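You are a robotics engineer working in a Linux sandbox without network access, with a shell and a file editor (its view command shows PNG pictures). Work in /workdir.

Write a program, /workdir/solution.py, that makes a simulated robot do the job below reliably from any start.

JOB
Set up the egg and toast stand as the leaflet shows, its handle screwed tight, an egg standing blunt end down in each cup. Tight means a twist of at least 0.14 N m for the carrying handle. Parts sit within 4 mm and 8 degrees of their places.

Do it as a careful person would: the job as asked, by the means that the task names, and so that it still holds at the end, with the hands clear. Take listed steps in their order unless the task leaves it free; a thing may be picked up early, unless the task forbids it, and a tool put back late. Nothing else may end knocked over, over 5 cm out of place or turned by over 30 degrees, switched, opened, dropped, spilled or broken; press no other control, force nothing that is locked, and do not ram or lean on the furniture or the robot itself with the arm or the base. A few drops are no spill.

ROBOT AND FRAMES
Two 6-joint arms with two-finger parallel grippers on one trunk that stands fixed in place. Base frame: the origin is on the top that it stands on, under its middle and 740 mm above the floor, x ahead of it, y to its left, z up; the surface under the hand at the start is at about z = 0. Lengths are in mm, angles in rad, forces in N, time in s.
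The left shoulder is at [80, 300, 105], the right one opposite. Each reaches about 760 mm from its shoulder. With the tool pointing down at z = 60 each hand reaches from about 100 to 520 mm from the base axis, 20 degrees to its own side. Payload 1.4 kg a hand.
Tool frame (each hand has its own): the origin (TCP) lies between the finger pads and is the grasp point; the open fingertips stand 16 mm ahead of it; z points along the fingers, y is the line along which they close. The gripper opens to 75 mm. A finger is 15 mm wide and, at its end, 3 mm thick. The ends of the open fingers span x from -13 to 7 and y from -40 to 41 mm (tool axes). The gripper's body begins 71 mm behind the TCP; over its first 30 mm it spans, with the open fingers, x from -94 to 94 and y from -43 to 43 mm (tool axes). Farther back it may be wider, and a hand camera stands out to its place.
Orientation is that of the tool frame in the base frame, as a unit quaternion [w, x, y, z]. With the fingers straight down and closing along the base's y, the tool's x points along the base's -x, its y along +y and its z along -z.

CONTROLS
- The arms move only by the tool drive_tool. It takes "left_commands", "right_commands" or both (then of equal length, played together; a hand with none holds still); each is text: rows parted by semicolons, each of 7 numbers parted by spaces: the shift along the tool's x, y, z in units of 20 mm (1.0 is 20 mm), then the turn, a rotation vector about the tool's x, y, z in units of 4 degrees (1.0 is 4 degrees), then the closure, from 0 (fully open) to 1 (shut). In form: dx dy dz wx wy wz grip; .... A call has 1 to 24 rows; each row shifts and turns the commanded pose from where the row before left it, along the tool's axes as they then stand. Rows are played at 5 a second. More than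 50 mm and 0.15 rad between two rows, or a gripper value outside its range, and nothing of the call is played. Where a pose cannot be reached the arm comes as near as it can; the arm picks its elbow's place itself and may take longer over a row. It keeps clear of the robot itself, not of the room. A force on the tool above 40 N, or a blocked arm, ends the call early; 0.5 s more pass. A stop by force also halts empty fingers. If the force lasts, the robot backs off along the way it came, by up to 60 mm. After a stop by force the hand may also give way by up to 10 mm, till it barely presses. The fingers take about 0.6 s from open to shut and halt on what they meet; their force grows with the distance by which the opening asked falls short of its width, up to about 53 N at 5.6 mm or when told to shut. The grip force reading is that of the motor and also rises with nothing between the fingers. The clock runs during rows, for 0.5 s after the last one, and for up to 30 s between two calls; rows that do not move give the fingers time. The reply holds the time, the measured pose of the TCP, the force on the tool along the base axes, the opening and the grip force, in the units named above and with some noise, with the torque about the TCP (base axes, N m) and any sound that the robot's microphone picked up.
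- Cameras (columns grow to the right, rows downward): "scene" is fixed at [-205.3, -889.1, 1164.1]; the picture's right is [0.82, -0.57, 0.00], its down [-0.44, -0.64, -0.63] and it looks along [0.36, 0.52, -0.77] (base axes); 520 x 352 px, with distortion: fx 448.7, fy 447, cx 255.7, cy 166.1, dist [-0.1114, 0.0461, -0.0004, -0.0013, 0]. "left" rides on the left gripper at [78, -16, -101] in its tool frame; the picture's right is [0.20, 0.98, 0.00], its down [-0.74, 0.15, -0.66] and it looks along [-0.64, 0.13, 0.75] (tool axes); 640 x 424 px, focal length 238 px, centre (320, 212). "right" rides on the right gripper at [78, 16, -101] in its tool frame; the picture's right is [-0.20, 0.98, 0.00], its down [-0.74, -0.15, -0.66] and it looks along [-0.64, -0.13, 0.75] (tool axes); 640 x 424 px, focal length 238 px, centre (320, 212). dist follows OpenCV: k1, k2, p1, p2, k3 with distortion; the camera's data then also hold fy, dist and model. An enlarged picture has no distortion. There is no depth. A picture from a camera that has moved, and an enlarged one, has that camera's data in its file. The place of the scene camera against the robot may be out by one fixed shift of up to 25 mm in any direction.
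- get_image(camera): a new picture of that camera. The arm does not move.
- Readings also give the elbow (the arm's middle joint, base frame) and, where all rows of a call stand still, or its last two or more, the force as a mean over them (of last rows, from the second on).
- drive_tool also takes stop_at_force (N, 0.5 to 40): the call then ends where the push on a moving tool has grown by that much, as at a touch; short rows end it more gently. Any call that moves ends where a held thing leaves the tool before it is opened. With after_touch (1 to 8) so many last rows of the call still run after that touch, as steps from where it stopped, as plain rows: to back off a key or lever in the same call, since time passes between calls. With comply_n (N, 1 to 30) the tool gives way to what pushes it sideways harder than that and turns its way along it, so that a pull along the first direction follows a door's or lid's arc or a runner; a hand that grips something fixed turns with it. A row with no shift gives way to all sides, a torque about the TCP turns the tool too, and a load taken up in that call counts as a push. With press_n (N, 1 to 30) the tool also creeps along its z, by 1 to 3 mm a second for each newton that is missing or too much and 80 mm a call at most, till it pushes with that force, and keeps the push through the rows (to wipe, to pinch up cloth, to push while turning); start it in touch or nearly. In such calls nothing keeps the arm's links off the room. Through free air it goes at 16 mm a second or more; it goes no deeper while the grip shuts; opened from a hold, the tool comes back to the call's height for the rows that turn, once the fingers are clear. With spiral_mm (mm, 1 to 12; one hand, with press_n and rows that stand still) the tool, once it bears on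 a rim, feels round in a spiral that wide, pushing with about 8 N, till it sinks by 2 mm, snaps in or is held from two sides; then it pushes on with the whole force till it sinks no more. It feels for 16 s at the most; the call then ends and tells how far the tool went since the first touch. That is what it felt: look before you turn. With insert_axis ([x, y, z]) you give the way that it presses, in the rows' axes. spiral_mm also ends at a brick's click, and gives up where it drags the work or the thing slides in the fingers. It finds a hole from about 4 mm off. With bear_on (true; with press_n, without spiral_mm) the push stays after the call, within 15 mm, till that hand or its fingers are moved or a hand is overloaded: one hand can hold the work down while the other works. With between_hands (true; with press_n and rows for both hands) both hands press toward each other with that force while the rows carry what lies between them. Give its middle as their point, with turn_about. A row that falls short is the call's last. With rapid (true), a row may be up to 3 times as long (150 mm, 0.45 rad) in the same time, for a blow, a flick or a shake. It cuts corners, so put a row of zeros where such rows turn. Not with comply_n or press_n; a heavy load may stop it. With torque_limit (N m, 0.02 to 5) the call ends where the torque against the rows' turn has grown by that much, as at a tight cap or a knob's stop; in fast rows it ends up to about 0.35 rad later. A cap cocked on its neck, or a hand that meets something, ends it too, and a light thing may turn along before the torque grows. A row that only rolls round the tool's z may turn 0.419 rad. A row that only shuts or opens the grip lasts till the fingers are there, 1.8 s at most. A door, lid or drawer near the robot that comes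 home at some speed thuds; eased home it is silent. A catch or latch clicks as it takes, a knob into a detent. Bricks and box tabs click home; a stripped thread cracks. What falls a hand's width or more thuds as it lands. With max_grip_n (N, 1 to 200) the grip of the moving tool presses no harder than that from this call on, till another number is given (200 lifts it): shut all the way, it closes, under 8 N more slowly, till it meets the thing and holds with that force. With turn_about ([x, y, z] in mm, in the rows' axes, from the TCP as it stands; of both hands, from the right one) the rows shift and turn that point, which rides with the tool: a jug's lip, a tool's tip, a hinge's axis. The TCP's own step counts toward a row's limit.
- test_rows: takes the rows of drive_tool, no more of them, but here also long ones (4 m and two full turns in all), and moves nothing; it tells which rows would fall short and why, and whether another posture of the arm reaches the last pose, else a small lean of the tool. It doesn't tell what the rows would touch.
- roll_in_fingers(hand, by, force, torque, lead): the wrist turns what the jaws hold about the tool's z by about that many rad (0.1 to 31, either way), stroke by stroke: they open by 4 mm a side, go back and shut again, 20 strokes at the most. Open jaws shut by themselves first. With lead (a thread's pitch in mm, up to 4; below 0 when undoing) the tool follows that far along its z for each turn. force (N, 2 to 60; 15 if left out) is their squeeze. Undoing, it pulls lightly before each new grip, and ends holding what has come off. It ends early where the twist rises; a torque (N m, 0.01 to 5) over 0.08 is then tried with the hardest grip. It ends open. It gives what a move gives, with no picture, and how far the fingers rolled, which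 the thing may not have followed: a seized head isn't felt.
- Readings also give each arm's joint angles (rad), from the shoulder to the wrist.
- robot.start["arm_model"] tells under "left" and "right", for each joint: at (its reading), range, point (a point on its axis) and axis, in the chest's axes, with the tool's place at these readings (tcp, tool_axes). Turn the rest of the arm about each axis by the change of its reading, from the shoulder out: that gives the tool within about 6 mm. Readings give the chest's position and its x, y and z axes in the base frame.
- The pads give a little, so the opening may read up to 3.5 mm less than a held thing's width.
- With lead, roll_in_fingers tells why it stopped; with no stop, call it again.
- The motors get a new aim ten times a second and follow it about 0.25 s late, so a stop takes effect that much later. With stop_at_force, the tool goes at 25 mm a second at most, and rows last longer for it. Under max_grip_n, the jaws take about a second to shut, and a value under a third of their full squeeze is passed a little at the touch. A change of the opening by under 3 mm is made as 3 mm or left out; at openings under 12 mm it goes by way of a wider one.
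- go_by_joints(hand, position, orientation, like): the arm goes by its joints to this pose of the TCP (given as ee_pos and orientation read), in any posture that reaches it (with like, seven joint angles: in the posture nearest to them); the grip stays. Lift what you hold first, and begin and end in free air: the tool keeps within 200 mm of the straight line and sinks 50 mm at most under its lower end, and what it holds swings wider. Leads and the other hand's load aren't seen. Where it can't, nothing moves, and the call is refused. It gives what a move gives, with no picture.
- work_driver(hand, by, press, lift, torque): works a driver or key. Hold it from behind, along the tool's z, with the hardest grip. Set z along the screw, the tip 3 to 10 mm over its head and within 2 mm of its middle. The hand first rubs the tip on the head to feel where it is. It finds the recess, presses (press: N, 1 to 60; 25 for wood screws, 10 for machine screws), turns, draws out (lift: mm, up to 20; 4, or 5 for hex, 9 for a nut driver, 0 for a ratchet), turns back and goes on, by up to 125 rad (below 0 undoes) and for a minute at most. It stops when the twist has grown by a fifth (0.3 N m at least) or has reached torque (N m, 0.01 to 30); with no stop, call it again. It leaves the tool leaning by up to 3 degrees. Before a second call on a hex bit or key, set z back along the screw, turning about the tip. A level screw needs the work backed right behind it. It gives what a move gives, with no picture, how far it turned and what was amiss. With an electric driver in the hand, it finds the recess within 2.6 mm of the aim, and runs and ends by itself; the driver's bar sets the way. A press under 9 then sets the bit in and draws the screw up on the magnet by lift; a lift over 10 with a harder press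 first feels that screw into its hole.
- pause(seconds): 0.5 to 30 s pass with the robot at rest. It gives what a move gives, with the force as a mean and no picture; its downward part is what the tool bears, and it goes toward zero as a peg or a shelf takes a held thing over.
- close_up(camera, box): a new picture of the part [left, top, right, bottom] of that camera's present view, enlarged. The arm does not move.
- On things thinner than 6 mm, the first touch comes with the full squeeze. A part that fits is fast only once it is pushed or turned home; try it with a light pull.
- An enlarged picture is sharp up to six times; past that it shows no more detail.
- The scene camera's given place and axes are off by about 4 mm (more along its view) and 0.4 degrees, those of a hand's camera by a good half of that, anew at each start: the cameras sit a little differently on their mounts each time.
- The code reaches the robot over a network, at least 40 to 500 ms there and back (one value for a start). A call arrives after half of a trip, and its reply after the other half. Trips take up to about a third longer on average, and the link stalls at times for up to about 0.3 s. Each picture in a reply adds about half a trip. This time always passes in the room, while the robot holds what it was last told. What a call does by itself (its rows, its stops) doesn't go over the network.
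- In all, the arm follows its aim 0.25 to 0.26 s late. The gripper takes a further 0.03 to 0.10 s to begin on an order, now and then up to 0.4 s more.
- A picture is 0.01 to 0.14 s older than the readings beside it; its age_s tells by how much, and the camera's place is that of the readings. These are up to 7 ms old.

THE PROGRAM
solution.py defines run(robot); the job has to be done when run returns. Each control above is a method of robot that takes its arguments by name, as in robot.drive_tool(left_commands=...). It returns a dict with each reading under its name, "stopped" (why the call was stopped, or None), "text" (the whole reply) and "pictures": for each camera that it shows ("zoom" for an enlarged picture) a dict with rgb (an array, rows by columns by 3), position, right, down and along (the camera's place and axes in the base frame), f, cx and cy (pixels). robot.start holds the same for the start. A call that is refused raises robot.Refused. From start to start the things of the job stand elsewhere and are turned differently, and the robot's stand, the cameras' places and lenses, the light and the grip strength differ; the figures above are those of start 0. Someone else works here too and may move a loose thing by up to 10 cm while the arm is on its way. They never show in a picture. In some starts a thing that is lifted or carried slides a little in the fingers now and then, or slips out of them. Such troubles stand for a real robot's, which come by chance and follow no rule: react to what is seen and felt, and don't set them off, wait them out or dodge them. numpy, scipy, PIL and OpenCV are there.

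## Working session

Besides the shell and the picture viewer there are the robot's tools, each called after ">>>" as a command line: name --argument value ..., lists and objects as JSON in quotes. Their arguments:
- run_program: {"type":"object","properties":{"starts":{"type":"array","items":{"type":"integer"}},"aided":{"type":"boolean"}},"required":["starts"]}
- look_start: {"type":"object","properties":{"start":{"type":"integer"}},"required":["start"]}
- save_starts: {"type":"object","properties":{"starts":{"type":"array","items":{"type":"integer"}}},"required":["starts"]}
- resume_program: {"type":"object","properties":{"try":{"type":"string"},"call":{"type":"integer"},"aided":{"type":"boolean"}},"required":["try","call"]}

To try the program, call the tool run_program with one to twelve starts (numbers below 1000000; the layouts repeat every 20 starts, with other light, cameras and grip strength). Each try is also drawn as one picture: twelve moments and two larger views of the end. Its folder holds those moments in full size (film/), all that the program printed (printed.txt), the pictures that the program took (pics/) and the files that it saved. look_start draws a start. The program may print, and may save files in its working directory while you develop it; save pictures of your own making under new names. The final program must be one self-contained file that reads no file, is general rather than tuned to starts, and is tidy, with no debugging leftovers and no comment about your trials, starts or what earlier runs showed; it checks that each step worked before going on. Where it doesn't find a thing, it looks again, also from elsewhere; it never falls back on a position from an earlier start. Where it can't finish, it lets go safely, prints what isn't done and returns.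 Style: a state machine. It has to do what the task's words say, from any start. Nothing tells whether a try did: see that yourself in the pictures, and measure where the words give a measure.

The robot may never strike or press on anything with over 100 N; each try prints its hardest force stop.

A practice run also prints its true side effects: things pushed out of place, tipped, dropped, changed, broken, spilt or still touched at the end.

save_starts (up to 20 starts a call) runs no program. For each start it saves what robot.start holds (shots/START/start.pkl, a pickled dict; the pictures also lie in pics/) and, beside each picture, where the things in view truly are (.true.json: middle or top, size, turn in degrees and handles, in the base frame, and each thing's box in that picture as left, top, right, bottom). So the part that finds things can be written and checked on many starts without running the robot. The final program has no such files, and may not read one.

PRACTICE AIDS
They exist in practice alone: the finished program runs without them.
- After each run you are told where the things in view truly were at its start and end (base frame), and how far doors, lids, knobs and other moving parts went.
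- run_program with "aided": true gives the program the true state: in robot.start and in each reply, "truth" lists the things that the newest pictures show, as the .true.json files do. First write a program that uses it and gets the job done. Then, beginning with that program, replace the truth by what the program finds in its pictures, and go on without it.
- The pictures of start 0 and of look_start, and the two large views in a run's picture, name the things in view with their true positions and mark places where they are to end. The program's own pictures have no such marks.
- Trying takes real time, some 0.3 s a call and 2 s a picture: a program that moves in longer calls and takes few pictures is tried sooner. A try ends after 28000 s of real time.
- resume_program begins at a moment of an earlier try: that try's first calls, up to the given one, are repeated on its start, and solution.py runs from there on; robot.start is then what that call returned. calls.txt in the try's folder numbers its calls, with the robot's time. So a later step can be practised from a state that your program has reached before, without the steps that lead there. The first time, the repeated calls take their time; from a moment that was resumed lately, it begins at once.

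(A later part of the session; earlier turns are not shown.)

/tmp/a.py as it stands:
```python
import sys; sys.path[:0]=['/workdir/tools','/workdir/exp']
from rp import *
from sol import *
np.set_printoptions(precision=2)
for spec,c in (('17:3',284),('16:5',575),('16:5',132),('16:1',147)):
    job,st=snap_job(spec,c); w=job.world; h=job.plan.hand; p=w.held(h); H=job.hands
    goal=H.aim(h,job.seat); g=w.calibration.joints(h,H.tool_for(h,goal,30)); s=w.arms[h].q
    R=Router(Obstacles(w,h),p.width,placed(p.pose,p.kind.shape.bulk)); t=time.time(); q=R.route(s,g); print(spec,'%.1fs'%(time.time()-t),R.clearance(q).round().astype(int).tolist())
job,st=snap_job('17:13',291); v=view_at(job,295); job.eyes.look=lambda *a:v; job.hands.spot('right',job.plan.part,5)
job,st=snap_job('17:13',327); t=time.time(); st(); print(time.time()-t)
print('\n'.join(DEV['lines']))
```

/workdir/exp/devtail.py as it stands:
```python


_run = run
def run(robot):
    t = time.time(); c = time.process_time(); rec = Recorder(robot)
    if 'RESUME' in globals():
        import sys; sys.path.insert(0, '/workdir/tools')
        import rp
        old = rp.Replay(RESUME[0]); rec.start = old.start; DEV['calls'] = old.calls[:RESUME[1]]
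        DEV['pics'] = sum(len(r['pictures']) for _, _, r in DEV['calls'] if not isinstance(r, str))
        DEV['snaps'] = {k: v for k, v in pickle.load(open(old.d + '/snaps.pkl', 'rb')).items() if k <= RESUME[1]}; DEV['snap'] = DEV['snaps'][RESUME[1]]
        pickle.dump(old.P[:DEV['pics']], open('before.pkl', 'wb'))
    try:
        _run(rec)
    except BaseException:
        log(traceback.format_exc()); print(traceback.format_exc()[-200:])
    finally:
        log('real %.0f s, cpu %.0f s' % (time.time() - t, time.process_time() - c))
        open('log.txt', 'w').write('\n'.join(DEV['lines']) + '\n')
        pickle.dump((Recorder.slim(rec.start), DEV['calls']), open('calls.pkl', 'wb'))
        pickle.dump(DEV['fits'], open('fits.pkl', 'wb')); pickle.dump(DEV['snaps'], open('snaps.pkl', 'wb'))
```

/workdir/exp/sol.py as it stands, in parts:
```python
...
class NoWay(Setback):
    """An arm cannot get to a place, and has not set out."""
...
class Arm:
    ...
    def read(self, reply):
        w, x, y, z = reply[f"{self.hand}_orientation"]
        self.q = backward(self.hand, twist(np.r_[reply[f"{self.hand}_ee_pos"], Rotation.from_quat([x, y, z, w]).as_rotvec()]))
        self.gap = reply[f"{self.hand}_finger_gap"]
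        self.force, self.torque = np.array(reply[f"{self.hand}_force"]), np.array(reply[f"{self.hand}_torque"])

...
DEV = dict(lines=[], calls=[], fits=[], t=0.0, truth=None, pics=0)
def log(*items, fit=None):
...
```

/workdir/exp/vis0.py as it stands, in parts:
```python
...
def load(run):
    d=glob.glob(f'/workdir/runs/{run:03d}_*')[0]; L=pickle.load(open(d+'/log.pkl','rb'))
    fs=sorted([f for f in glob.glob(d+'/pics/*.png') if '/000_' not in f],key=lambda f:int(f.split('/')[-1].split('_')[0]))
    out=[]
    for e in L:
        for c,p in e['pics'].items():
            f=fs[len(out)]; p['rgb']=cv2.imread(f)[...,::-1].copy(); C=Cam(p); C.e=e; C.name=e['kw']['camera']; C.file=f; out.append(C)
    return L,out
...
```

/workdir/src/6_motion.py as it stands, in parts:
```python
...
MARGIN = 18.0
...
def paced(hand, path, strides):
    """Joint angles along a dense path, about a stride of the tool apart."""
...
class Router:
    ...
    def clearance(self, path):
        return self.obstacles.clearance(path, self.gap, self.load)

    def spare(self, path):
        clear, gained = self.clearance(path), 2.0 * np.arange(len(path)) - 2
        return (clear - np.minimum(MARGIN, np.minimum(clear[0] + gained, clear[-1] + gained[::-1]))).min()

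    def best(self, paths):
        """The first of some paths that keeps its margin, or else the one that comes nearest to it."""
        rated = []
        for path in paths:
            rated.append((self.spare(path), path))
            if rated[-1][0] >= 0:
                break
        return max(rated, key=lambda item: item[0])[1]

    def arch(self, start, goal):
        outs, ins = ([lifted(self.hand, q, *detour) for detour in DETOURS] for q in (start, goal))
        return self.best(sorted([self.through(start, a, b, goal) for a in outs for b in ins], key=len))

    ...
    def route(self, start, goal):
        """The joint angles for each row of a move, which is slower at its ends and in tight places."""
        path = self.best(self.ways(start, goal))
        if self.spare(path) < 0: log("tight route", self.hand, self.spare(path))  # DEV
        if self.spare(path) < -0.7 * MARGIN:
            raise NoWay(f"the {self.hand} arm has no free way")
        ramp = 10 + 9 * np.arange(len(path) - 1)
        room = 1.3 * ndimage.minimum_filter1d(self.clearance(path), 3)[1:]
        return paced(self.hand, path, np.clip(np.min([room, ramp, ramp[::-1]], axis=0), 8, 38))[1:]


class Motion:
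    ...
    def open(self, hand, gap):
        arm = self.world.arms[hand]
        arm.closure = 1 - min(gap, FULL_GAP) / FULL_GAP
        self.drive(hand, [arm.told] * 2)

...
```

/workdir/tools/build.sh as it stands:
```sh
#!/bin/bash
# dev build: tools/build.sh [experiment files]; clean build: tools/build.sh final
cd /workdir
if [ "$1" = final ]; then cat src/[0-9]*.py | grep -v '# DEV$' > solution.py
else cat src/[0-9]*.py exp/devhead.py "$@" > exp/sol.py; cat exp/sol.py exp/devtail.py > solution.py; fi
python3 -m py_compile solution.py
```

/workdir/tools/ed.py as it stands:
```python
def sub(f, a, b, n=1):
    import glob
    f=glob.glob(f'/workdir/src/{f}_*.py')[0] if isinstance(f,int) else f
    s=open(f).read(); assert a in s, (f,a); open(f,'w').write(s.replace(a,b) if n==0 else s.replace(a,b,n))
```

```bash
cd /workdir && python3 - <<'EOF'
import sys; sys.path[:0]=['/workdir/tools']
from ed import sub
s=open('src/6_motion.py').read()
a=s.index('    def spare(self'); b=s.index('    def arch(')
s=s[:a]+'''    def best(self, paths):
        """The first of some paths that keeps its margin, or else the least cramped one."""
        rated = []
        for path in paths:
            clear, gained = self.clearance(path), 2.0 * np.arange(len(path)) - 2
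            if (clear >= np.minimum(MARGIN, np.minimum(clear[0] + gained, clear[-1] + gained[::-1]))).all():
                return path
            rated.append((np.exp(-clear / 5).sum(), path))
        return min(rated, key=lambda item: item[0])[1]

'''+s[b:]
a=s.index('        if self.spare(path) < 0: log'); b=s.index('        return paced(self.hand, path, np.clip')
s=s[:a]+'''        clear, ramp = self.clearance(path), 10 + 9 * np.arange(len(path) - 1)
        if clear.min() < 6: log("tight route", self.hand, clear[0], clear.min(), clear[-1])  # DEV
        if clear.min() < min(5, clear[0], clear[-1]) - 3:
            raise NoWay(f"the {self.hand} arm has no free way")
        room = 1.3 * ndimage.minimum_filter1d(clear, 3)[1:]
'''+s[b:]
open('src/6_motion.py','w').write(s)
EOF
tools/build.sh; sed -i "s/job,st=snap_job('17:13',291);/job,st=snap_job('17:13',291); st();/" /tmp/a.py; python3 /tmp/a.py | cut -c1-200; python3 tools/planhoops.py 0 5 8 9 13
```

```text
17:3 0.7s [11, 28, 40, 40, 40, 40, 40, 40, 40, 40, 40, 40, 40, 40, 26, 19, 29, 40, 40, 40, 31, 24, 20, 14]
16:5 1.3s [23, 40, 40, 40, 40, 40, 40, 40, 40, 40, 40, 40, 33, 21, 16, 15, 12, 8, 2, 10, 11, 11]
16:5 1.5s [35, 40, 40, 40, 40, 40, 40, 40, 40, 40, 40, 40, 37, 22, 19, 16, 15, 17, 12, 8, 8]
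16:1 1.1s [18, 34, 34, 40, 40, 40, 40, 40, 40, 40, 37, 26, 21, 22, 25, 30, 36, 34, 38, 31, 20, 14]
0.1291043758392334
0 0s tight route right 3.01 3.01 14.42
0 0s tight route left 13.55 2.02 10.57
0 0s PLAN hoop right 64.20 44 [-0.0 -2.8 47.9] to [-48.0 0.0] False [6.8]
0 0s refit hoop rack [0.2 3.1 4.0] [7.7 1.1 -3.0] [0.86] [118] sd [0.20 0.68 0.19] #0
0 0s PLAN salt pot right 27.40 40 [-3.3 1.9 49.6] to [0.0 -54.0] False [5.3]
0 [ 367 -199] -5 Rw32*:5(15,14,530>56,15,282) R8:5(22,14,295>34,8,338) Rw48:6(23,13,563>51,15,302) L52:11(57,7,380>8,7,611) Rw48:7(15,13,599>46,9,281)
5 [ 389 -189] -66 Rw32:10(11,14,537>9,4,354) Lw48:6(33,13,396>31,15,564) R48:8(15,9,565>58,7,349) Lw44:7(35,12,409>31,9,542)
8 [ 356 -228] -9 R32*:5(11,26,527>43,15,256) R8:5(23,14,276>35,8,320) Rw48:6(20,13,569>46,15,283) Rw52*:7(16,15,602>36,8,263) R0:6(28,5,261>22,9,349) L44:9(52,9,388>16,7,572)
9 [ 279 -283] 88 R0:5(14,22,390>31,6,252) R8:6(9,23,459>19,8,248) R4:3(16,26,402>34,9,230) R12:4(19,40,436>45,9,218)
13 [ 332 -233] -14 R24*:4(16,26,485>44,13,237) R8:5(23,14,257>19,8,317) Rw44:6(29,12,521>49,15,261) R48:9(13,9,553>46,7,321) Rw44:7(13,12,593>46,9,241)
```

```bash
cd /workdir && sed -i 's|rated.append((np.exp(-clear / 5).sum(), path))|rated.append((np.exp(-clear / 2).sum(), path))|' src/6_motion.py && tools/build.sh && cp -r src /workdir/exp/src_v18
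```

```text
(no output)
```

>>> run_program --starts '[20,21,13,28]'

```text
start 20: the program ran to its end; ended at 1092 s after 771 calls; force stops 0; side effects: none; picture: runs/018_start20/film.png
truly, at the start (base frame, mm): cruet base middle [367.0, -199.0, 17.0], turned 175.0 degrees; toast hoop middle [436.0, 212.0, 47.0], turned -92.0 degrees; egg cup middle [267.0, -386.0, 25.0], turned -92.0 degrees; boiled egg middle [457.0, -394.0, 31.0], turned -92.0 degrees; toast hoop middle [435.0, 167.0, 47.0], turned -92.0 degrees; egg cup middle [265.0, -468.0, 25.0], turned -92.0 degrees; boiled egg middle [379.0, -392.0, 31.0], turned -92.0 degrees; egg spoon middle [261.0, 153.0, 57.0], turned -92.0 degrees; toast hoop middle [433.0, 122.0, 47.0], turned -92.0 degrees; egg cup middle [228.0, -562.0, 25.0], turned -155.0 degrees; boiled egg middle [455.0, -474.0, 31.0], turned -92.0 degrees; egg spoon middle [259.0, 93.0, 57.0], turned -92.0 degrees; toast hoop middle [432.0, 77.0, 47.0], turned -92.0 degrees; egg cup middle [323.0, -549.0, 25.0], turned -9.0 degrees; boiled egg middle [377.0, -472.0, 31.0], turned -92.0 degrees; egg spoon middle [257.0, 33.0, 57.0], turned -92.0 degrees
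truly, at the end (base frame, mm): cruet base middle [367.0, -199.0, 17.0], turned 175.0 degrees; toast hoop middle [319.0, -195.0, 51.0], turned 175.0 degrees; egg cup middle [462.0, -167.0, 29.0], turned -97.0 degrees; boiled egg middle [277.0, -152.0, 63.0], turned -6.0 degrees; egg spoon middle [324.0, -254.0, 61.0], turned 177.0 degrees; toast hoop middle [414.0, -203.0, 51.0], turned -5.0 degrees; egg cup middle [455.0, -247.0, 29.0], turned -52.0 degrees; boiled egg middle [463.0, -168.0, 63.0], turned -69.0 degrees; egg spoon middle [334.0, -137.0, 61.0], turned 175.0 degrees; toast hoop middle [340.0, -197.0, 51.0], turned 175.0 degrees; egg cup middle [277.0, -152.0, 29.0], turned 6.0 degrees; boiled egg middle [270.0, -232.0, 63.0], turned 112.0 degrees; egg spoon middle [400.0, -261.0, 61.0], turned 175.0 degrees; toast hoop middle [391.0, -201.0, 51.0], turned 175.0 degrees; egg cup middle [270.0, -232.0, 29.0], turned 62.0 degrees; boiled egg middle [456.0, -247.0, 63.0], turned -52.0 degrees

start 21: the program ran to its end; ended at 824 s after 651 calls; force stops 0; side effects: cr hoop1 is still touched; picture: runs/018_start21/film.png
truly, at the start (base frame, mm): cruet base middle [264.0, -287.0, 17.0], turned 176.0 degrees; toast hoop middle [385.0, 98.0, 47.0], turned -90.0 degrees; egg cup middle [223.0, -497.0, 25.0], turned -90.0 degrees; boiled egg middle [413.0, -500.0, 31.0], turned -90.0 degrees; egg spoon middle [212.0, 93.0, 57.0], turned -90.0 degrees; toast hoop middle [386.0, 53.0, 47.0], turned -90.0 degrees; egg cup middle [223.0, -580.0, 25.0], turned -90.0 degrees; boiled egg middle [335.0, -500.0, 31.0], turned -90.0 degrees; egg spoon middle [213.0, 33.0, 57.0], turned -90.0 degrees; toast hoop middle [386.0, 8.0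, 47.0], turned -90.0 degrees; egg cup middle [53.0, -645.0, 21.0], turned 142.0 degrees; boiled egg middle [413.0, -580.0, 31.0], turned -90.0 degrees; egg spoon middle [213.0, -27.0, 57.0], turned -90.0 degrees; toast hoop middle [386.0, -37.0, 47.0], turned -90.0 degrees; egg cup middle [303.0, -649.0, 25.0], turned 14.0 degrees; boiled egg middle [335.0, -580.0, 31.0], turned -90.0 degrees
truly, at the end (base frame, mm): cruet base middle [264.0, -287.0, 17.0], turned 176.0 degrees; toast hoop middle [385.0, 98.0, 47.0], turned -90.0 degrees; egg cup middle [223.0, -497.0, 25.0], turned -90.0 degrees; boiled egg middle [413.0, -500.0, 31.0], turned -90.0 degrees; egg spoon middle [212.0, 93.0, 57.0], turned -90.0 degrees; toast hoop middle [224.0, -284.0, 117.0], turned 176.0 degrees; egg cup middle [223.0, -580.0, 25.0], turned -90.0 degrees; boiled egg middle [335.0, -500.0, 31.0], turned -90.0 degrees; egg spoon middle [213.0, 33.0, 57.0], turned -90.0 degrees; toast hoop middle [213.0, -283.0, 51.0], turned -4.0 degrees; egg cup middle [53.0, -645.0, 21.0], turned 142.0 degrees; boiled egg middle [413.0, -580.0, 31.0], turned -90.0 degrees; egg spoon middle [213.0, -27.0, 57.0], turned -90.0 degrees; toast hoop middle [288.0, -288.0, 51.0], turned -4.0 degrees; egg cup middle [303.0, -649.0, 25.0], turned 14.0 degrees; boiled egg middle [335.0, -580.0, 31.0], turned -90.0 degrees
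Setback: the hoop does not go in
Setback: the hoop does not go in
Setback: the hoop does not go in
Setback: the hoop does not go in

start 13: the program ran to its end; ended at 415 s after 301 calls; force stops 0; side effects: cr hoop2 is still touched; picture: runs/018_start13/film.png
truly, at the start (base frame, mm): cruet base middle [332.0, -233.0, 17.0], turned -14.0 degrees; toast hoop middle [424.0, 168.0, 47.0], turned -94.0 degrees; egg cup middle [265.0, -445.0, 25.0], turned -90.0 degrees; boiled egg middle [455.0, -447.0, 31.0], turned -90.0 degrees; egg spoon middle [252.0, 176.0, 57.0], turned -94.0 degrees; toast hoop middle [421.0, 123.0, 47.0], turned -94.0 degrees; egg cup middle [265.0, -528.0, 25.0], turned -90.0 degrees; boiled egg middle [377.0, -447.0, 31.0], turned -90.0 degrees; egg spoon middle [247.0, 116.0, 57.0], turned -94.0 degrees; toast hoop middle [418.0, 78.0, 47.0], turned -94.0 degrees; egg cup middle [257.0, -651.0, 25.0], turned 153.0 degrees; boiled egg middle [455.0, -527.0, 31.0], turned -90.0 degrees; egg spoon middle [243.0, 56.0, 57.0], turned -94.0 degrees; toast hoop middle [414.0, 33.0, 47.0], turned -94.0 degrees; egg cup middle [383.0, -600.0, 25.0], turned 49.0 degrees; boiled egg middle [377.0, -527.0, 31.0], turned -90.0 degrees
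truly, at the end (base frame, mm): cruet base middle [332.0, -233.0, 17.0], turned -14.0 degrees; toast hoop middle [424.0, 168.0, 47.0], turned -94.0 degrees; egg cup middle [265.0, -445.0, 25.0], turned -90.0 degrees; boiled egg middle [455.0, -447.0, 31.0], turned -90.0 degrees; toast hoop middle [421.0, 123.0, 47.0], turned -94.0 degrees; egg cup middle [265.0, -528.0, 25.0], turned -90.0 degrees; boiled egg middle [377.0, -447.0, 31.0], turned -90.0 degrees; toast hoop middle [283.0, -227.0, 195.0], turned 166.0 degrees; egg cup middle [257.0, -651.0, 25.0], turned 153.0 degrees; boiled egg middle [455.0, -527.0, 31.0], turned -90.0 degrees; egg spoon middle [243.0, 56.0, 57.0], turned -94.0 degrees; toast hoop middle [288.0, -222.0, 51.0], turned -14.0 degrees; egg cup middle [383.0, -600.0, 25.0], turned 49.0 degrees; boiled egg middle [377.0, -527.0, 31.0], turned -90.0 degrees; egg spoon middle [238.0, -4.0, 57.0], turned -94.0 degrees; salt pot middle [447.0, -599.0, 33.0], turned 79.0 degrees
Setback: the hoop does not go in
Setback: the base is not where it was
Setback: the hoop cannot be seated as it is held
Setback: the hoop cannot be seated as it is held

start 28: the program ran to its end; ended at 847 s after 618 calls; force stops 0; side effects: none; picture: runs/018_start28/film.png
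truly, at the start (base frame, mm): cruet base middle [356.0, -228.0, 17.0], turned -9.0 degrees; toast hoop middle [443.0, 210.0, 47.0], turned -90.0 degrees; egg cup middle [273.0, -397.0, 25.0], turned -90.0 degrees; boiled egg middle [463.0, -400.0, 31.0], turned -90.0 degrees; egg spoon middle [270.0, 205.0, 57.0], turned -90.0 degrees; toast hoop middle [443.0, 165.0, 47.0], turned -90.0 degrees; egg cup middle [273.0, -480.0, 25.0], turned -90.0 degrees; boiled egg middle [385.0, -400.0, 31.0], turned -90.0 degrees; egg spoon middle [270.0, 145.0, 57.0], turned -90.0 degrees; toast hoop middle [443.0, 120.0, 47.0], turned -90.0 degrees; egg cup middle [175.0, -461.0, 21.0], turned 166.0 degrees; boiled egg middle [463.0, -480.0, 31.0], turned -90.0 degrees; egg spoon middle [270.0, 85.0, 57.0], turned -90.0 degrees; toast hoop middle [443.0, 75.0, 47.0], turned -90.0 degrees; egg cup middle [357.0, -567.0, 25.0], turned -90.0 degrees; boiled egg middle [385.0, -480.0, 31.0], turned -90.0 degrees
truly, at the end (base frame, mm): cruet base middle [356.0, -228.0, 17.0], turned -9.0 degrees; toast hoop middle [309.0, -221.0, 51.0], turned -10.0 degrees; egg cup middle [441.0, -282.0, 29.0], turned -10.0 degrees; boiled egg middle [270.0, -174.0, 63.0], turned -38.0 degrees; egg spoon middle [310.0, -280.0, 61.0], turned 171.0 degrees; toast hoop middle [403.0, -236.0, 51.0], turned 171.0 degrees; egg cup middle [270.0, -174.0, 29.0], turned 36.0 degrees; boiled egg middle [454.0, -203.0, 63.0], turned -98.0 degrees; egg spoon middle [328.0, -164.0, 61.0], turned 170.0 degrees; toast hoop middle [328.0, -224.0, 51.0], turned 171.0 degrees; egg cup middle [454.0, -203.0, 29.0], turned -158.0 degrees; boiled egg middle [258.0, -253.0, 63.0], turned 155.0 degrees; egg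 spoon middle [384.0, -293.0, 61.0], turned 171.0 degrees; toast hoop middle [381.0, -232.0, 51.0], turned -9.0 degrees; egg cup middle [257.0, -253.0, 29.0], turned -24.0 degrees; boiled egg middle [441.0, -282.0, 63.0], turned -97.0 degrees
```

```bash
cd /workdir; python3 tools/sum.py 18
```

```text
018_start13
 | 21 handle R10 ....hTssssssss (0.45,0.56) 0.1,-0.4,0° | 136 hoop R20* W......hT  0.8,-1.0,2° | 175 hoop R8  | 178 hoop Rw32* W......h......h......h......h....h.h......hT
  268 381s SETBACK the hoop does not go in
  ......h......
  292 408s SETBACK the base is not where it was
  295 410s SETBACK the hoop cannot be seated as it is held
  298 412s SETBACK the hoop cannot be seated as it is held
  301 414s real 615 s, cpu 32 s
018_start20
 | 16 handle R20 ..hTW..hT....hTssssssss (0.45,0.44) 0.2,-0.8,0° | 158 hoop Rw32* W....h..hT  1.2,-1.2,1° | 195 hoop R8 W....h.hT  0.8,-0.9,0° | 235 hoop Rw48 W....hT  0.3,-0.7,2° | 268 hoop Rw52* W..h.h..hT  0.1,-0.7,3° | 306 hoop R0 W....hT  0.4,-0.8,0° | 343 hoop L36 W......hT  0.5,-0.5,0° | 378 salt R40 ....h.hT  1.1,-0.8,0° | 407 cup R8 ....hT  1.2,-0.6,3° | 433 cup R8 ......hT  1.3,-0.6,3° | 464 cup R0 ...hT  0.6,-0.5,2° | 486 cup R16 ....h.hT  0.8,-0.7,0° | 515 egg R8 ......hT  1.3,0.1,2° | 543 egg R8 ...hT  0.8,-0.3,1° | 564 egg R8 ...h..hT  0.4,-0.4,2° | 590 egg R0 ..hT  0.5,0.2,0° | 614 spoon R10 ...hT  0.8,0.5,2° | 641 spoon R15 ...hW..hT  1.8,2.3,3° | 676 spoon R25 ...hTW...hT  0.8,0.8,2° | 722 spoon R40 ..hTW..hT...hT  1.8,0.2,2°
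  771 1092s real 1556 s, cpu 93 s
018_start21
 | 16 handle R10 ....h.hTssssssss (0.64,0.59) 0.1,-0.1,0° | 127 hoop R12* W....h...hT  0.3,-0.8,0° | 171 hoop R8 W...h....hT.hT  0.6,-0.1,0° | 220 hoop R16* W....h.hT  0.7,-0.8,0° | 259 hoop R8  | 262 hoop R24* W......h.....h...h....h......h......h......h
  370 515s SETBACK the hoop does not go in
  ......h.....h......h......h......h......h......h
  480 646s SETBACK the hoop does not go in
  ......h....h.....h....h.....h....h......h
  576 746s SETBACK the hoop does not go in
  ..h...h..h...h..h.....h.....h
  648 821s SETBACK the hoop does not go in
  651 824s real 1301 s, cpu 79 s
018_start28
 | 16 handle R20 ...hTssssssss (0.59,0.36) 0.2,-0.6,0° | 126 hoop Rw32* W.....h...hT  2.4,-1.1,7° | 163 hoop R8 W..hT  0.5,-0.5,1° | 194 hoop Rw48 W.hT  1.0,-0.7,5° | 219 hoop Rw48* ..h...hT.hT.hT..hT  0.7,-0.8,0° | 261 hoop R52 W.....hT  0.4,-0.9,0° | 292 hoop Lw52 ....h...hT  0.7,-0.7,0° | 329 salt R0 ...hT  1.1,-0.5,1° | 354 cup R0 ..hT  0.4,-0.3,2° | 374 cup R0 .hT  0.7,-0.6,2° | 395 cup R0 ....hT  0.3,-0.1,2° | 421 cup R16 ....hT  1.9,-0.2,1° | 447 egg R8 .hT  0.2,-0.1,0° | 464 egg R0 .hT  0.3,-0.2,0° | 481 egg R8 .hT  0.6,0.4,0° | 498 egg R0 .hT  0.2,-0.4,1° | 516 spoon R10 .hT  1.7,2.8,2° | 537 spoon R15 ..hT  1.0,1.2,2° | 560 spoon R20 .h...hT  0.7,2.3,2° | 589 spoon R35 .h.hT  1.6,2.5,2°
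  618 847s real 1202 s, cpu 91 s
```

```bash
cd /workdir && L(){ awk -v a=$2 -v b=$3 '$1>=a && $1<=b' runs/018_start$1/log.txt | grep -v -E "lined|sight (rack|tray)|==" | cut -c1-165; echo; }; L 13 176 178; L 21 260 262; cat runs/018*/log.txt | grep "refit" | python3 -c "
import sys,re,collections,numpy as np
D=collections.defaultdict(list)
for l in sys.stdin:
    m=re.match(r'\S+ \S+ refit (.*?) (\w+) \[.*?\] \[.*?\] \[(.*?)\] \[(.*?)\]',l); s=np.array(m[3].split(),float); n=np.array(m[4].replace(',',' ').split(),float)
    if n.sum()>=15: D[m[1],'hand' if m[2] in('left','right') else m[2]].append(s@n/n.sum())
for k in sorted(D): print(k,len(D[k]),np.sort(D[k])[:4].round(2),np.median(D[k]).round(2))"
```

```text
176 279s tight route right 5.15 5.15 9.60
178 282s sight base right [-0.49 0.44 -0.19] [-1.07 2.98 1.82] 0.99 326 #87
178 282s refit hoop base [-0.00 0.13 -0.03] [0.50 -0.56 -2.65] [0.46] [114] sd [0.25 0.41 0.53] #89
178 282s missing [0, 0, 0, 0]
178 282s PLAN hoop right 64.20 32 [-0.0 -2.1 48.4] to [-48.0 0.0] True [20.9 9.9 11.8 10.7]
178 282s tight route right 5.98 5.98 12.70

262 397s sight base right [0.12 0.46 0.11] [1.38 -0.37 -0.10] 0.99 278 #148
262 397s refit hoop base [0.22 -0.64 -0.29] [-15.6 -4.7 -4.3] [0.57] [114] sd [0.29 0.35 0.57] #150
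262 397s missing [0, 0, 0, 0]
262 397s PLAN hoop right 4.20 24 [-3.3 0.0 89.8] to [48.0 0.0] True [12.7 9.1]

('cup', 'base') 8 [0.72 0.74 0.75 0.76] 0.77
('cup', 'hand') 25 [0.66 0.67 0.67 0.68] 0.79
('cup', 'table') 16 [0.74 0.75 0.77 0.77] 0.83
('egg', 'base') 8 [0.93 0.94 1.   1.  ] 1.0
('egg', 'hand') 25 [0.81 0.88 0.91 0.94] 0.97
('egg', 'table') 16 [0.98 1.   1.   1.  ] 1.0
('handle', 'base') 36 [0.86 0.86 0.87 0.87] 0.91
('handle', 'hand') 16 [0.8  0.81 0.82 0.84] 0.87
('handle', 'table') 8 [0.81 0.83 0.83 0.83] 0.84
('hoop', 'base') 28 [0.46 0.57 0.65 0.71] 0.82
('hoop', 'hand') 120 [0.7  0.71 0.74 0.75] 0.89
('hoop', 'rack') 26 [0.65 0.69 0.73 0.73] 0.81
('salt pot', 'base') 2 [0.67 0.8 ] 0.74
('salt pot', 'hand') 7 [0.63 0.73 0.78 0.79] 0.79
('salt pot', 'table') 4 [0.8  0.82 0.87 0.91] 0.84
('spoon', 'base') 8 [0.61 0.61 0.64 0.64] 0.65
('spoon', 'hand') 33 [0.74 0.78 0.84 0.84] 0.92
('spoon', 'rack') 16 [0.73 0.77 0.78 0.79] 0.82
```

```bash
cd /workdir && grep -h -E "refit (spoon base|cup base|salt pot base)" runs/018_start28/log.txt | cut -c1-140 | sed -n '1p;2p;6p;7p'; python3 tools/fits.py 18:13 3 520 89; cp v/a.png v/b.png; python3 tools/fits.py 18:21 3 520 150; cp v/a.png v/d.png; ids=$(grep -h -E "refit (spoon base|cup base|salt pot base)" runs/018_start28/log.txt | sed -n '2p;6p' | sed 's/.*#//'); python3 tools/fits.py 18:28 4 390 $ids; python3 -c "
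import cv2,numpy as np
a,b,d=[cv2.imread('/workdir/v/%s.png'%k) for k in 'abd']; h=min(len(b),len(d)); b=b[:h]; b[:,520:1040]=d[:h,:520]; cv2.imwrite('/workdir/v/c.png',np.vstack([b,a]))"
```

```text
354 533s refit salt pot base [-0.04 -0.56 -2.20] [-21.3 6.9 -1.4] [0.80] [64] sd [0.22 0.31 0.34] #184
374 556s refit cup base [-0.28 0.80 0.92] [-12.0 -11.6 1.6] [0.84 0.95] [100, 55] sd [0.19 0.19 0.10] #197
537 752s refit spoon base [-0.07 -0.33 0.29] [-34.6 3.4 37.9] [0.69 0.49] [64, 45] sd [0.45 0.13 0.20] #304
560 780s refit spoon base [-0.03 -0.81 0.21] [-31.6 -11.5 38.5] [0.67] [66] sd [0.52 0.13 1.24] #318
```

View /workdir/v/c.png

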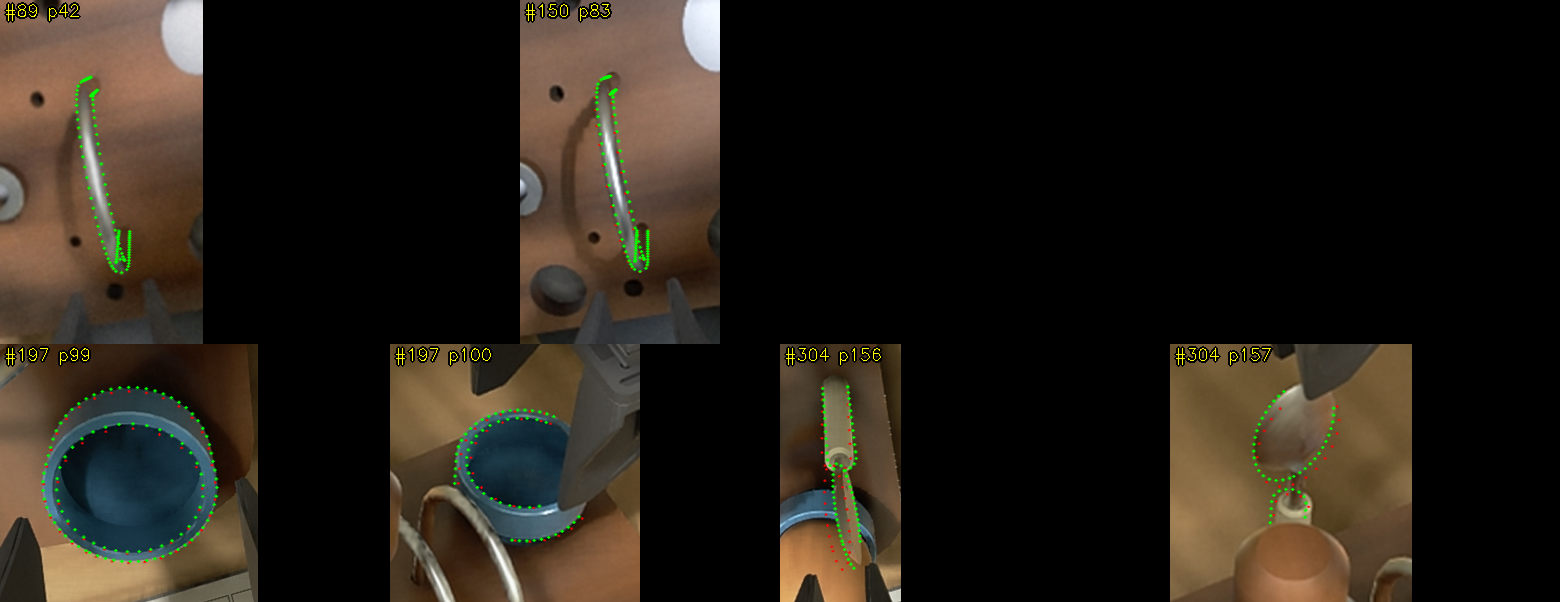

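```bash
cd /workdir && L(){ awk -v a=$2 -v b=$3 '$1>=a && $1<=b' runs/018_start$1/log.txt | grep -E "refit|hover|tap|rests" | cut -d' ' -f1,3- | cut -c1-135; echo; }; L 28 228 256; L 20 26 56; L 20 686 716
```

```text
228 refit hoop right [0.43 1.94 1.07] [15.9 -3.8 -32.5] [0.85] [108] sd [0.08 0.37 0.15] #117
232 refit hoop right [-0.38 -1.09 -0.05] [-11.3 7.4 2.0] [0.91] [89] sd [0.08 0.33 0.11] #119
232 hover [-0.1 -1.3 18.4] [-8.7 6.8 4.5]
239 refit hoop right [-0.11 -0.37 -0.08] [-0.87 1.94 0.01] [0.91] [89] sd [0.09 0.31 0.11] #121
239 hover [0.2 0.2 18.5] [2.27 -0.53 0.02]
240 tap [-0.6 0.6 14.2] [2.1 2.6 -3.1] [-3.1 -1.2 6.2]
243 refit hoop right [0.00 0.12 -0.07] [3.5 -0.7 0.5] [0.89] [89] sd [0.09 0.32 0.11] #123
243 hover [1.1 -0.1 19.4] [9.3 -3.8 1.3]
244 tap [-1.0 0.8 14.3] [8.3 6.0 2.1] [-4.1 -1.4 5.8]
247 refit hoop right [0.04 -0.14 0.02] [-2.28 -0.19 2.25] [0.92] [90] sd [0.09 0.32 0.10] #125
247 hover [-0.9 -0.8 19.0] [1.9 3.4 7.7]
248 tap [0.1 1.2 14.3] [7.3 2.1 -3.8] [-3.3 1.8 7.2]
253 refit hoop right [0.09 -0.73 -0.02] [-13.7 -1.9 1.4] [0.92] [89] sd [0.09 0.32 0.11] #127
253 hover [0.3 -1.1 18.6] [-12.4 -1.2 4.4]
254 tap [0.0 0.8 11.7] [-0.3 4.2 -1.9] [1.00 0.70 2.50]

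26 refit handle right [0.39 0.50 -0.02] [-4.3 2.6 -0.5] [0.85 0.87] [108, 91] sd [0.07 0.06 0.08] #30
31 refit handle right [-0.03 -0.06 0.04] [0.19 -0.15 -0.01] [0.87 0.85] [108, 89] sd [0.06 0.06 0.07] #33
31 hover [0.1 -0.1 12.9] [-0.72 -1.50 2.01]
32 tap [-1.2 -1.4 9.0] [7.6 0.0 -3.7] [2.3 0.9 4.4]
38 refit handle right [-0.13 -0.15 0.46] [-0.09 -1.06 -0.44] [0.83 0.74 0.88] [108, 117, 90] sd [0.05 0.06 0.06] #37
44 refit handle right [0.06 -0.01 -0.02] [0.37 -0.89 -2.39] [0.84 0.71 0.88] [108, 115, 91] sd [0.05 0.06 0.06] #41
44 hover [0.3 -0.8 13.3] [1.77 -0.77 -0.55]
45 tap [-0.2 -1.0 9.5] [2.9 -3.6 -1.8] [1.2 -0.1 7.8]
56 refit handle right [0.06 -0.02 0.03] [-0.93 0.53 -2.13] [0.84 0.74 0.89] [108, 115, 89] sd [0.05 0.06 0.06] #45
56 hover [-0.3 -0.2 11.8] [-1.59 0.62 -0.33]

689 refit spoon right [-1.1 0.6 3.0] [16.0 3.7 -6.0] [0.89] [56] sd [0.50 0.10 0.66] #340
696 refit spoon right [-0.28 0.01 0.17] [-0.18 -2.03 -1.09] [0.91] [46] sd [0.85 0.14 0.54] #343
696 hover [0.2 -1.0 17.5] [1.0 -2.3 -6.1]
697 tap [0.1 -0.5 17.1] [0.8 -4.7 6.6] [-0.9 0.4 9.2]
702 refit spoon right [0.90 -0.07 0.57] [-1.6 -20.3 11.4] [0.79 0.78] [56, 72] sd [0.07 0.07 0.15] #347
710 refit spoon right [0.00 -0.00 0.08] [-0.6 -0.7 9.8] [0.85 0.86] [48, 63] sd [0.08 0.07 0.17] #351
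710 hover [0.1 -0.1 19.5] [-0.8 -2.2 13.3]
711 tap [-0.0 -0.2 7.9] [-1.77 -1.26 -2.12] [1.10 1.30 1.40]
```

```bash
cd /workdir && cat > tools/slides.py <<'EOF'
import sys,re,glob,numpy as np
for d in sorted(sum([glob.glob('/workdir/runs/%03d_start*'%int(a)) for a in sys.argv[1:]],[])):
    for l in open(d+'/log.txt'):
        m=re.match(r'(\S+) \S+ refit (.*?) (left|right) \[(.*?)\] \[(.*?)\] \[(.*?)\]',l)
        if m:
            x=np.array(m[4].split(),float); w=np.array(m[5].split(),float)
            if np.linalg.norm(x)>4 or np.linalg.norm(w)>70: print(d.split('/')[-1],l.split(' sd')[0],l.split()[-1])
EOF
python3 tools/slides.py 15 16 17 18; python3 - <<'EOF'
import pickle
st,calls=pickle.load(open('/workdir/runs/015_start13/calls.pkl','rb'))
for i in (161,162): n,k,r=calls[i]; print(i+1,k.get('max_grip_n'),len(k['right_commands'].split(';')),r['right_ee_pos'],r['right_finger_gap'],r['right_grasp_force'],r['right_force'])
st,calls=pickle.load(open('/workdir/runs/015_start2/calls.pkl','rb'))
for i in (148,149): n,k,r=calls[i]; print(i+1,k.get('max_grip_n'),len(k['right_commands'].split(';')),r['right_ee_pos'],r['right_finger_gap'],r['right_grasp_force'],r['right_force'])
EOF
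```

```text
015_start13 26 48s refit salt pot right [-0.3 0.8 5.8] [18.9 -10.0 -4.1] [0.88 1.00] [32, 29] #29
016_start0 186 289s refit hoop right [1.02 2.05 0.04] [69.1 -13.5 21.0] [0.88] [110] #82
016_start3 171 295s refit hoop right [4.4 -1.3 0.2] [-13.7 -37.0 0.5] [0.85] [92] #77
016_start3 262 434s refit hoop right [4.8 -0.8 0.9] [-9.5 -42.3 5.5] [0.82] [88] #120
016_start3 305 491s refit hoop right [18.2 -2.2 0.8] [-36.9 -167.6 21.8] [0.95] [92] #150
016_start3 344 547s refit hoop right [4.8 -0.6 0.6] [-7.0 -39.2 4.8] [0.76] [94] #172
016_start3 364 574s refit hoop right [5.1 -0.8 0.7] [-9.1 -38.3 4.6] [0.80] [95] #184
017_start13 260 380s refit hoop right [-6.5 7.9 3.4] [83.8 5.6 -48.0] [0.51 0.99] [96, 72] #131
017_start3 230 415s refit hoop right [-3.4 0.5 3.0] [0.3 -3.4 -4.7] [0.82 0.49] [94, 110] #120
017_start3 244 430s refit hoop right [-6.1 -2.6 3.2] [-43.0 2.3 0.6] [0.96 0.92 0.89] [69, 90, 44] #128
017_start3 292 502s refit hoop right [2.3 -0.4 4.1] [-2.7 -39.4 3.9] [0.94] [98] #169
017_start3 295 510s refit hoop right [-3.4 0.4 2.6] [-2.1 5.9 -4.6] [0.98 1.00] [95, 103] #172
018_start13 253 364s refit hoop right [0.3 -4.2 0.2] [-102.7 -6.5 -19.2] [0.86 0.85] [92, 39] #111
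018_start13 266 377s refit hoop right [0.8 -3.6 -0.1] [-84.5 -17.1 -3.3] [0.77] [112] #115
018_start13 274 384s refit hoop right [-0.3 -17.1 4.1] [-345.7 17.3 24.0] [0.73 0.78] [113, 55] #123
018_start13 282 397s refit hoop right [0.0 -8.1 -0.0] [-151.0 -6.3 -6.8] [0.81] [99] #125
018_start20 524 767s refit egg right [-0.48 0.10 -0.63] [14.6 46.0 59.5] [0.94 1.00] [35, 18] #259
018_start21 378 533s refit hoop right [1.3 6.0 0.9] [70.6 -27.9 -7.3] [0.93 0.91 0.83] [100, 114, 117] #197
018_start21 392 548s refit hoop right [0.7 5.7 -0.3] [73.2 -1.7 -8.1] [0.93 0.98 0.81] [80, 108, 99] #201
018_start21 488 659s refit hoop right [4.9 -0.2 0.2] [-1.8 -51.8 2.5] [0.67 0.82 0.74] [96, 125, 120] #233
018_start21 584 760s refit hoop right [4.7 7.6 0.7] [93.2 -65.0 -17.0] [0.93 0.91 0.77] [92, 117, 117] #269
162 9 3 [377.2, -449.5, 42.7] 40.2 6.4 [0.8, -1.1, -0.3]
163 None 6 [379.1, -450.3, 81.6] 30.1 0.1 [2.2, -1.1, -0.3]
149 9 3 [305.6, -387.8, 37.1] 41.1 0.8 [-0.5, 0.0, -0.1]
150 None 6 [305.0, -387.9, 70.6] 40.0 8.4 [-0.2, -0.6, -2.5]
```

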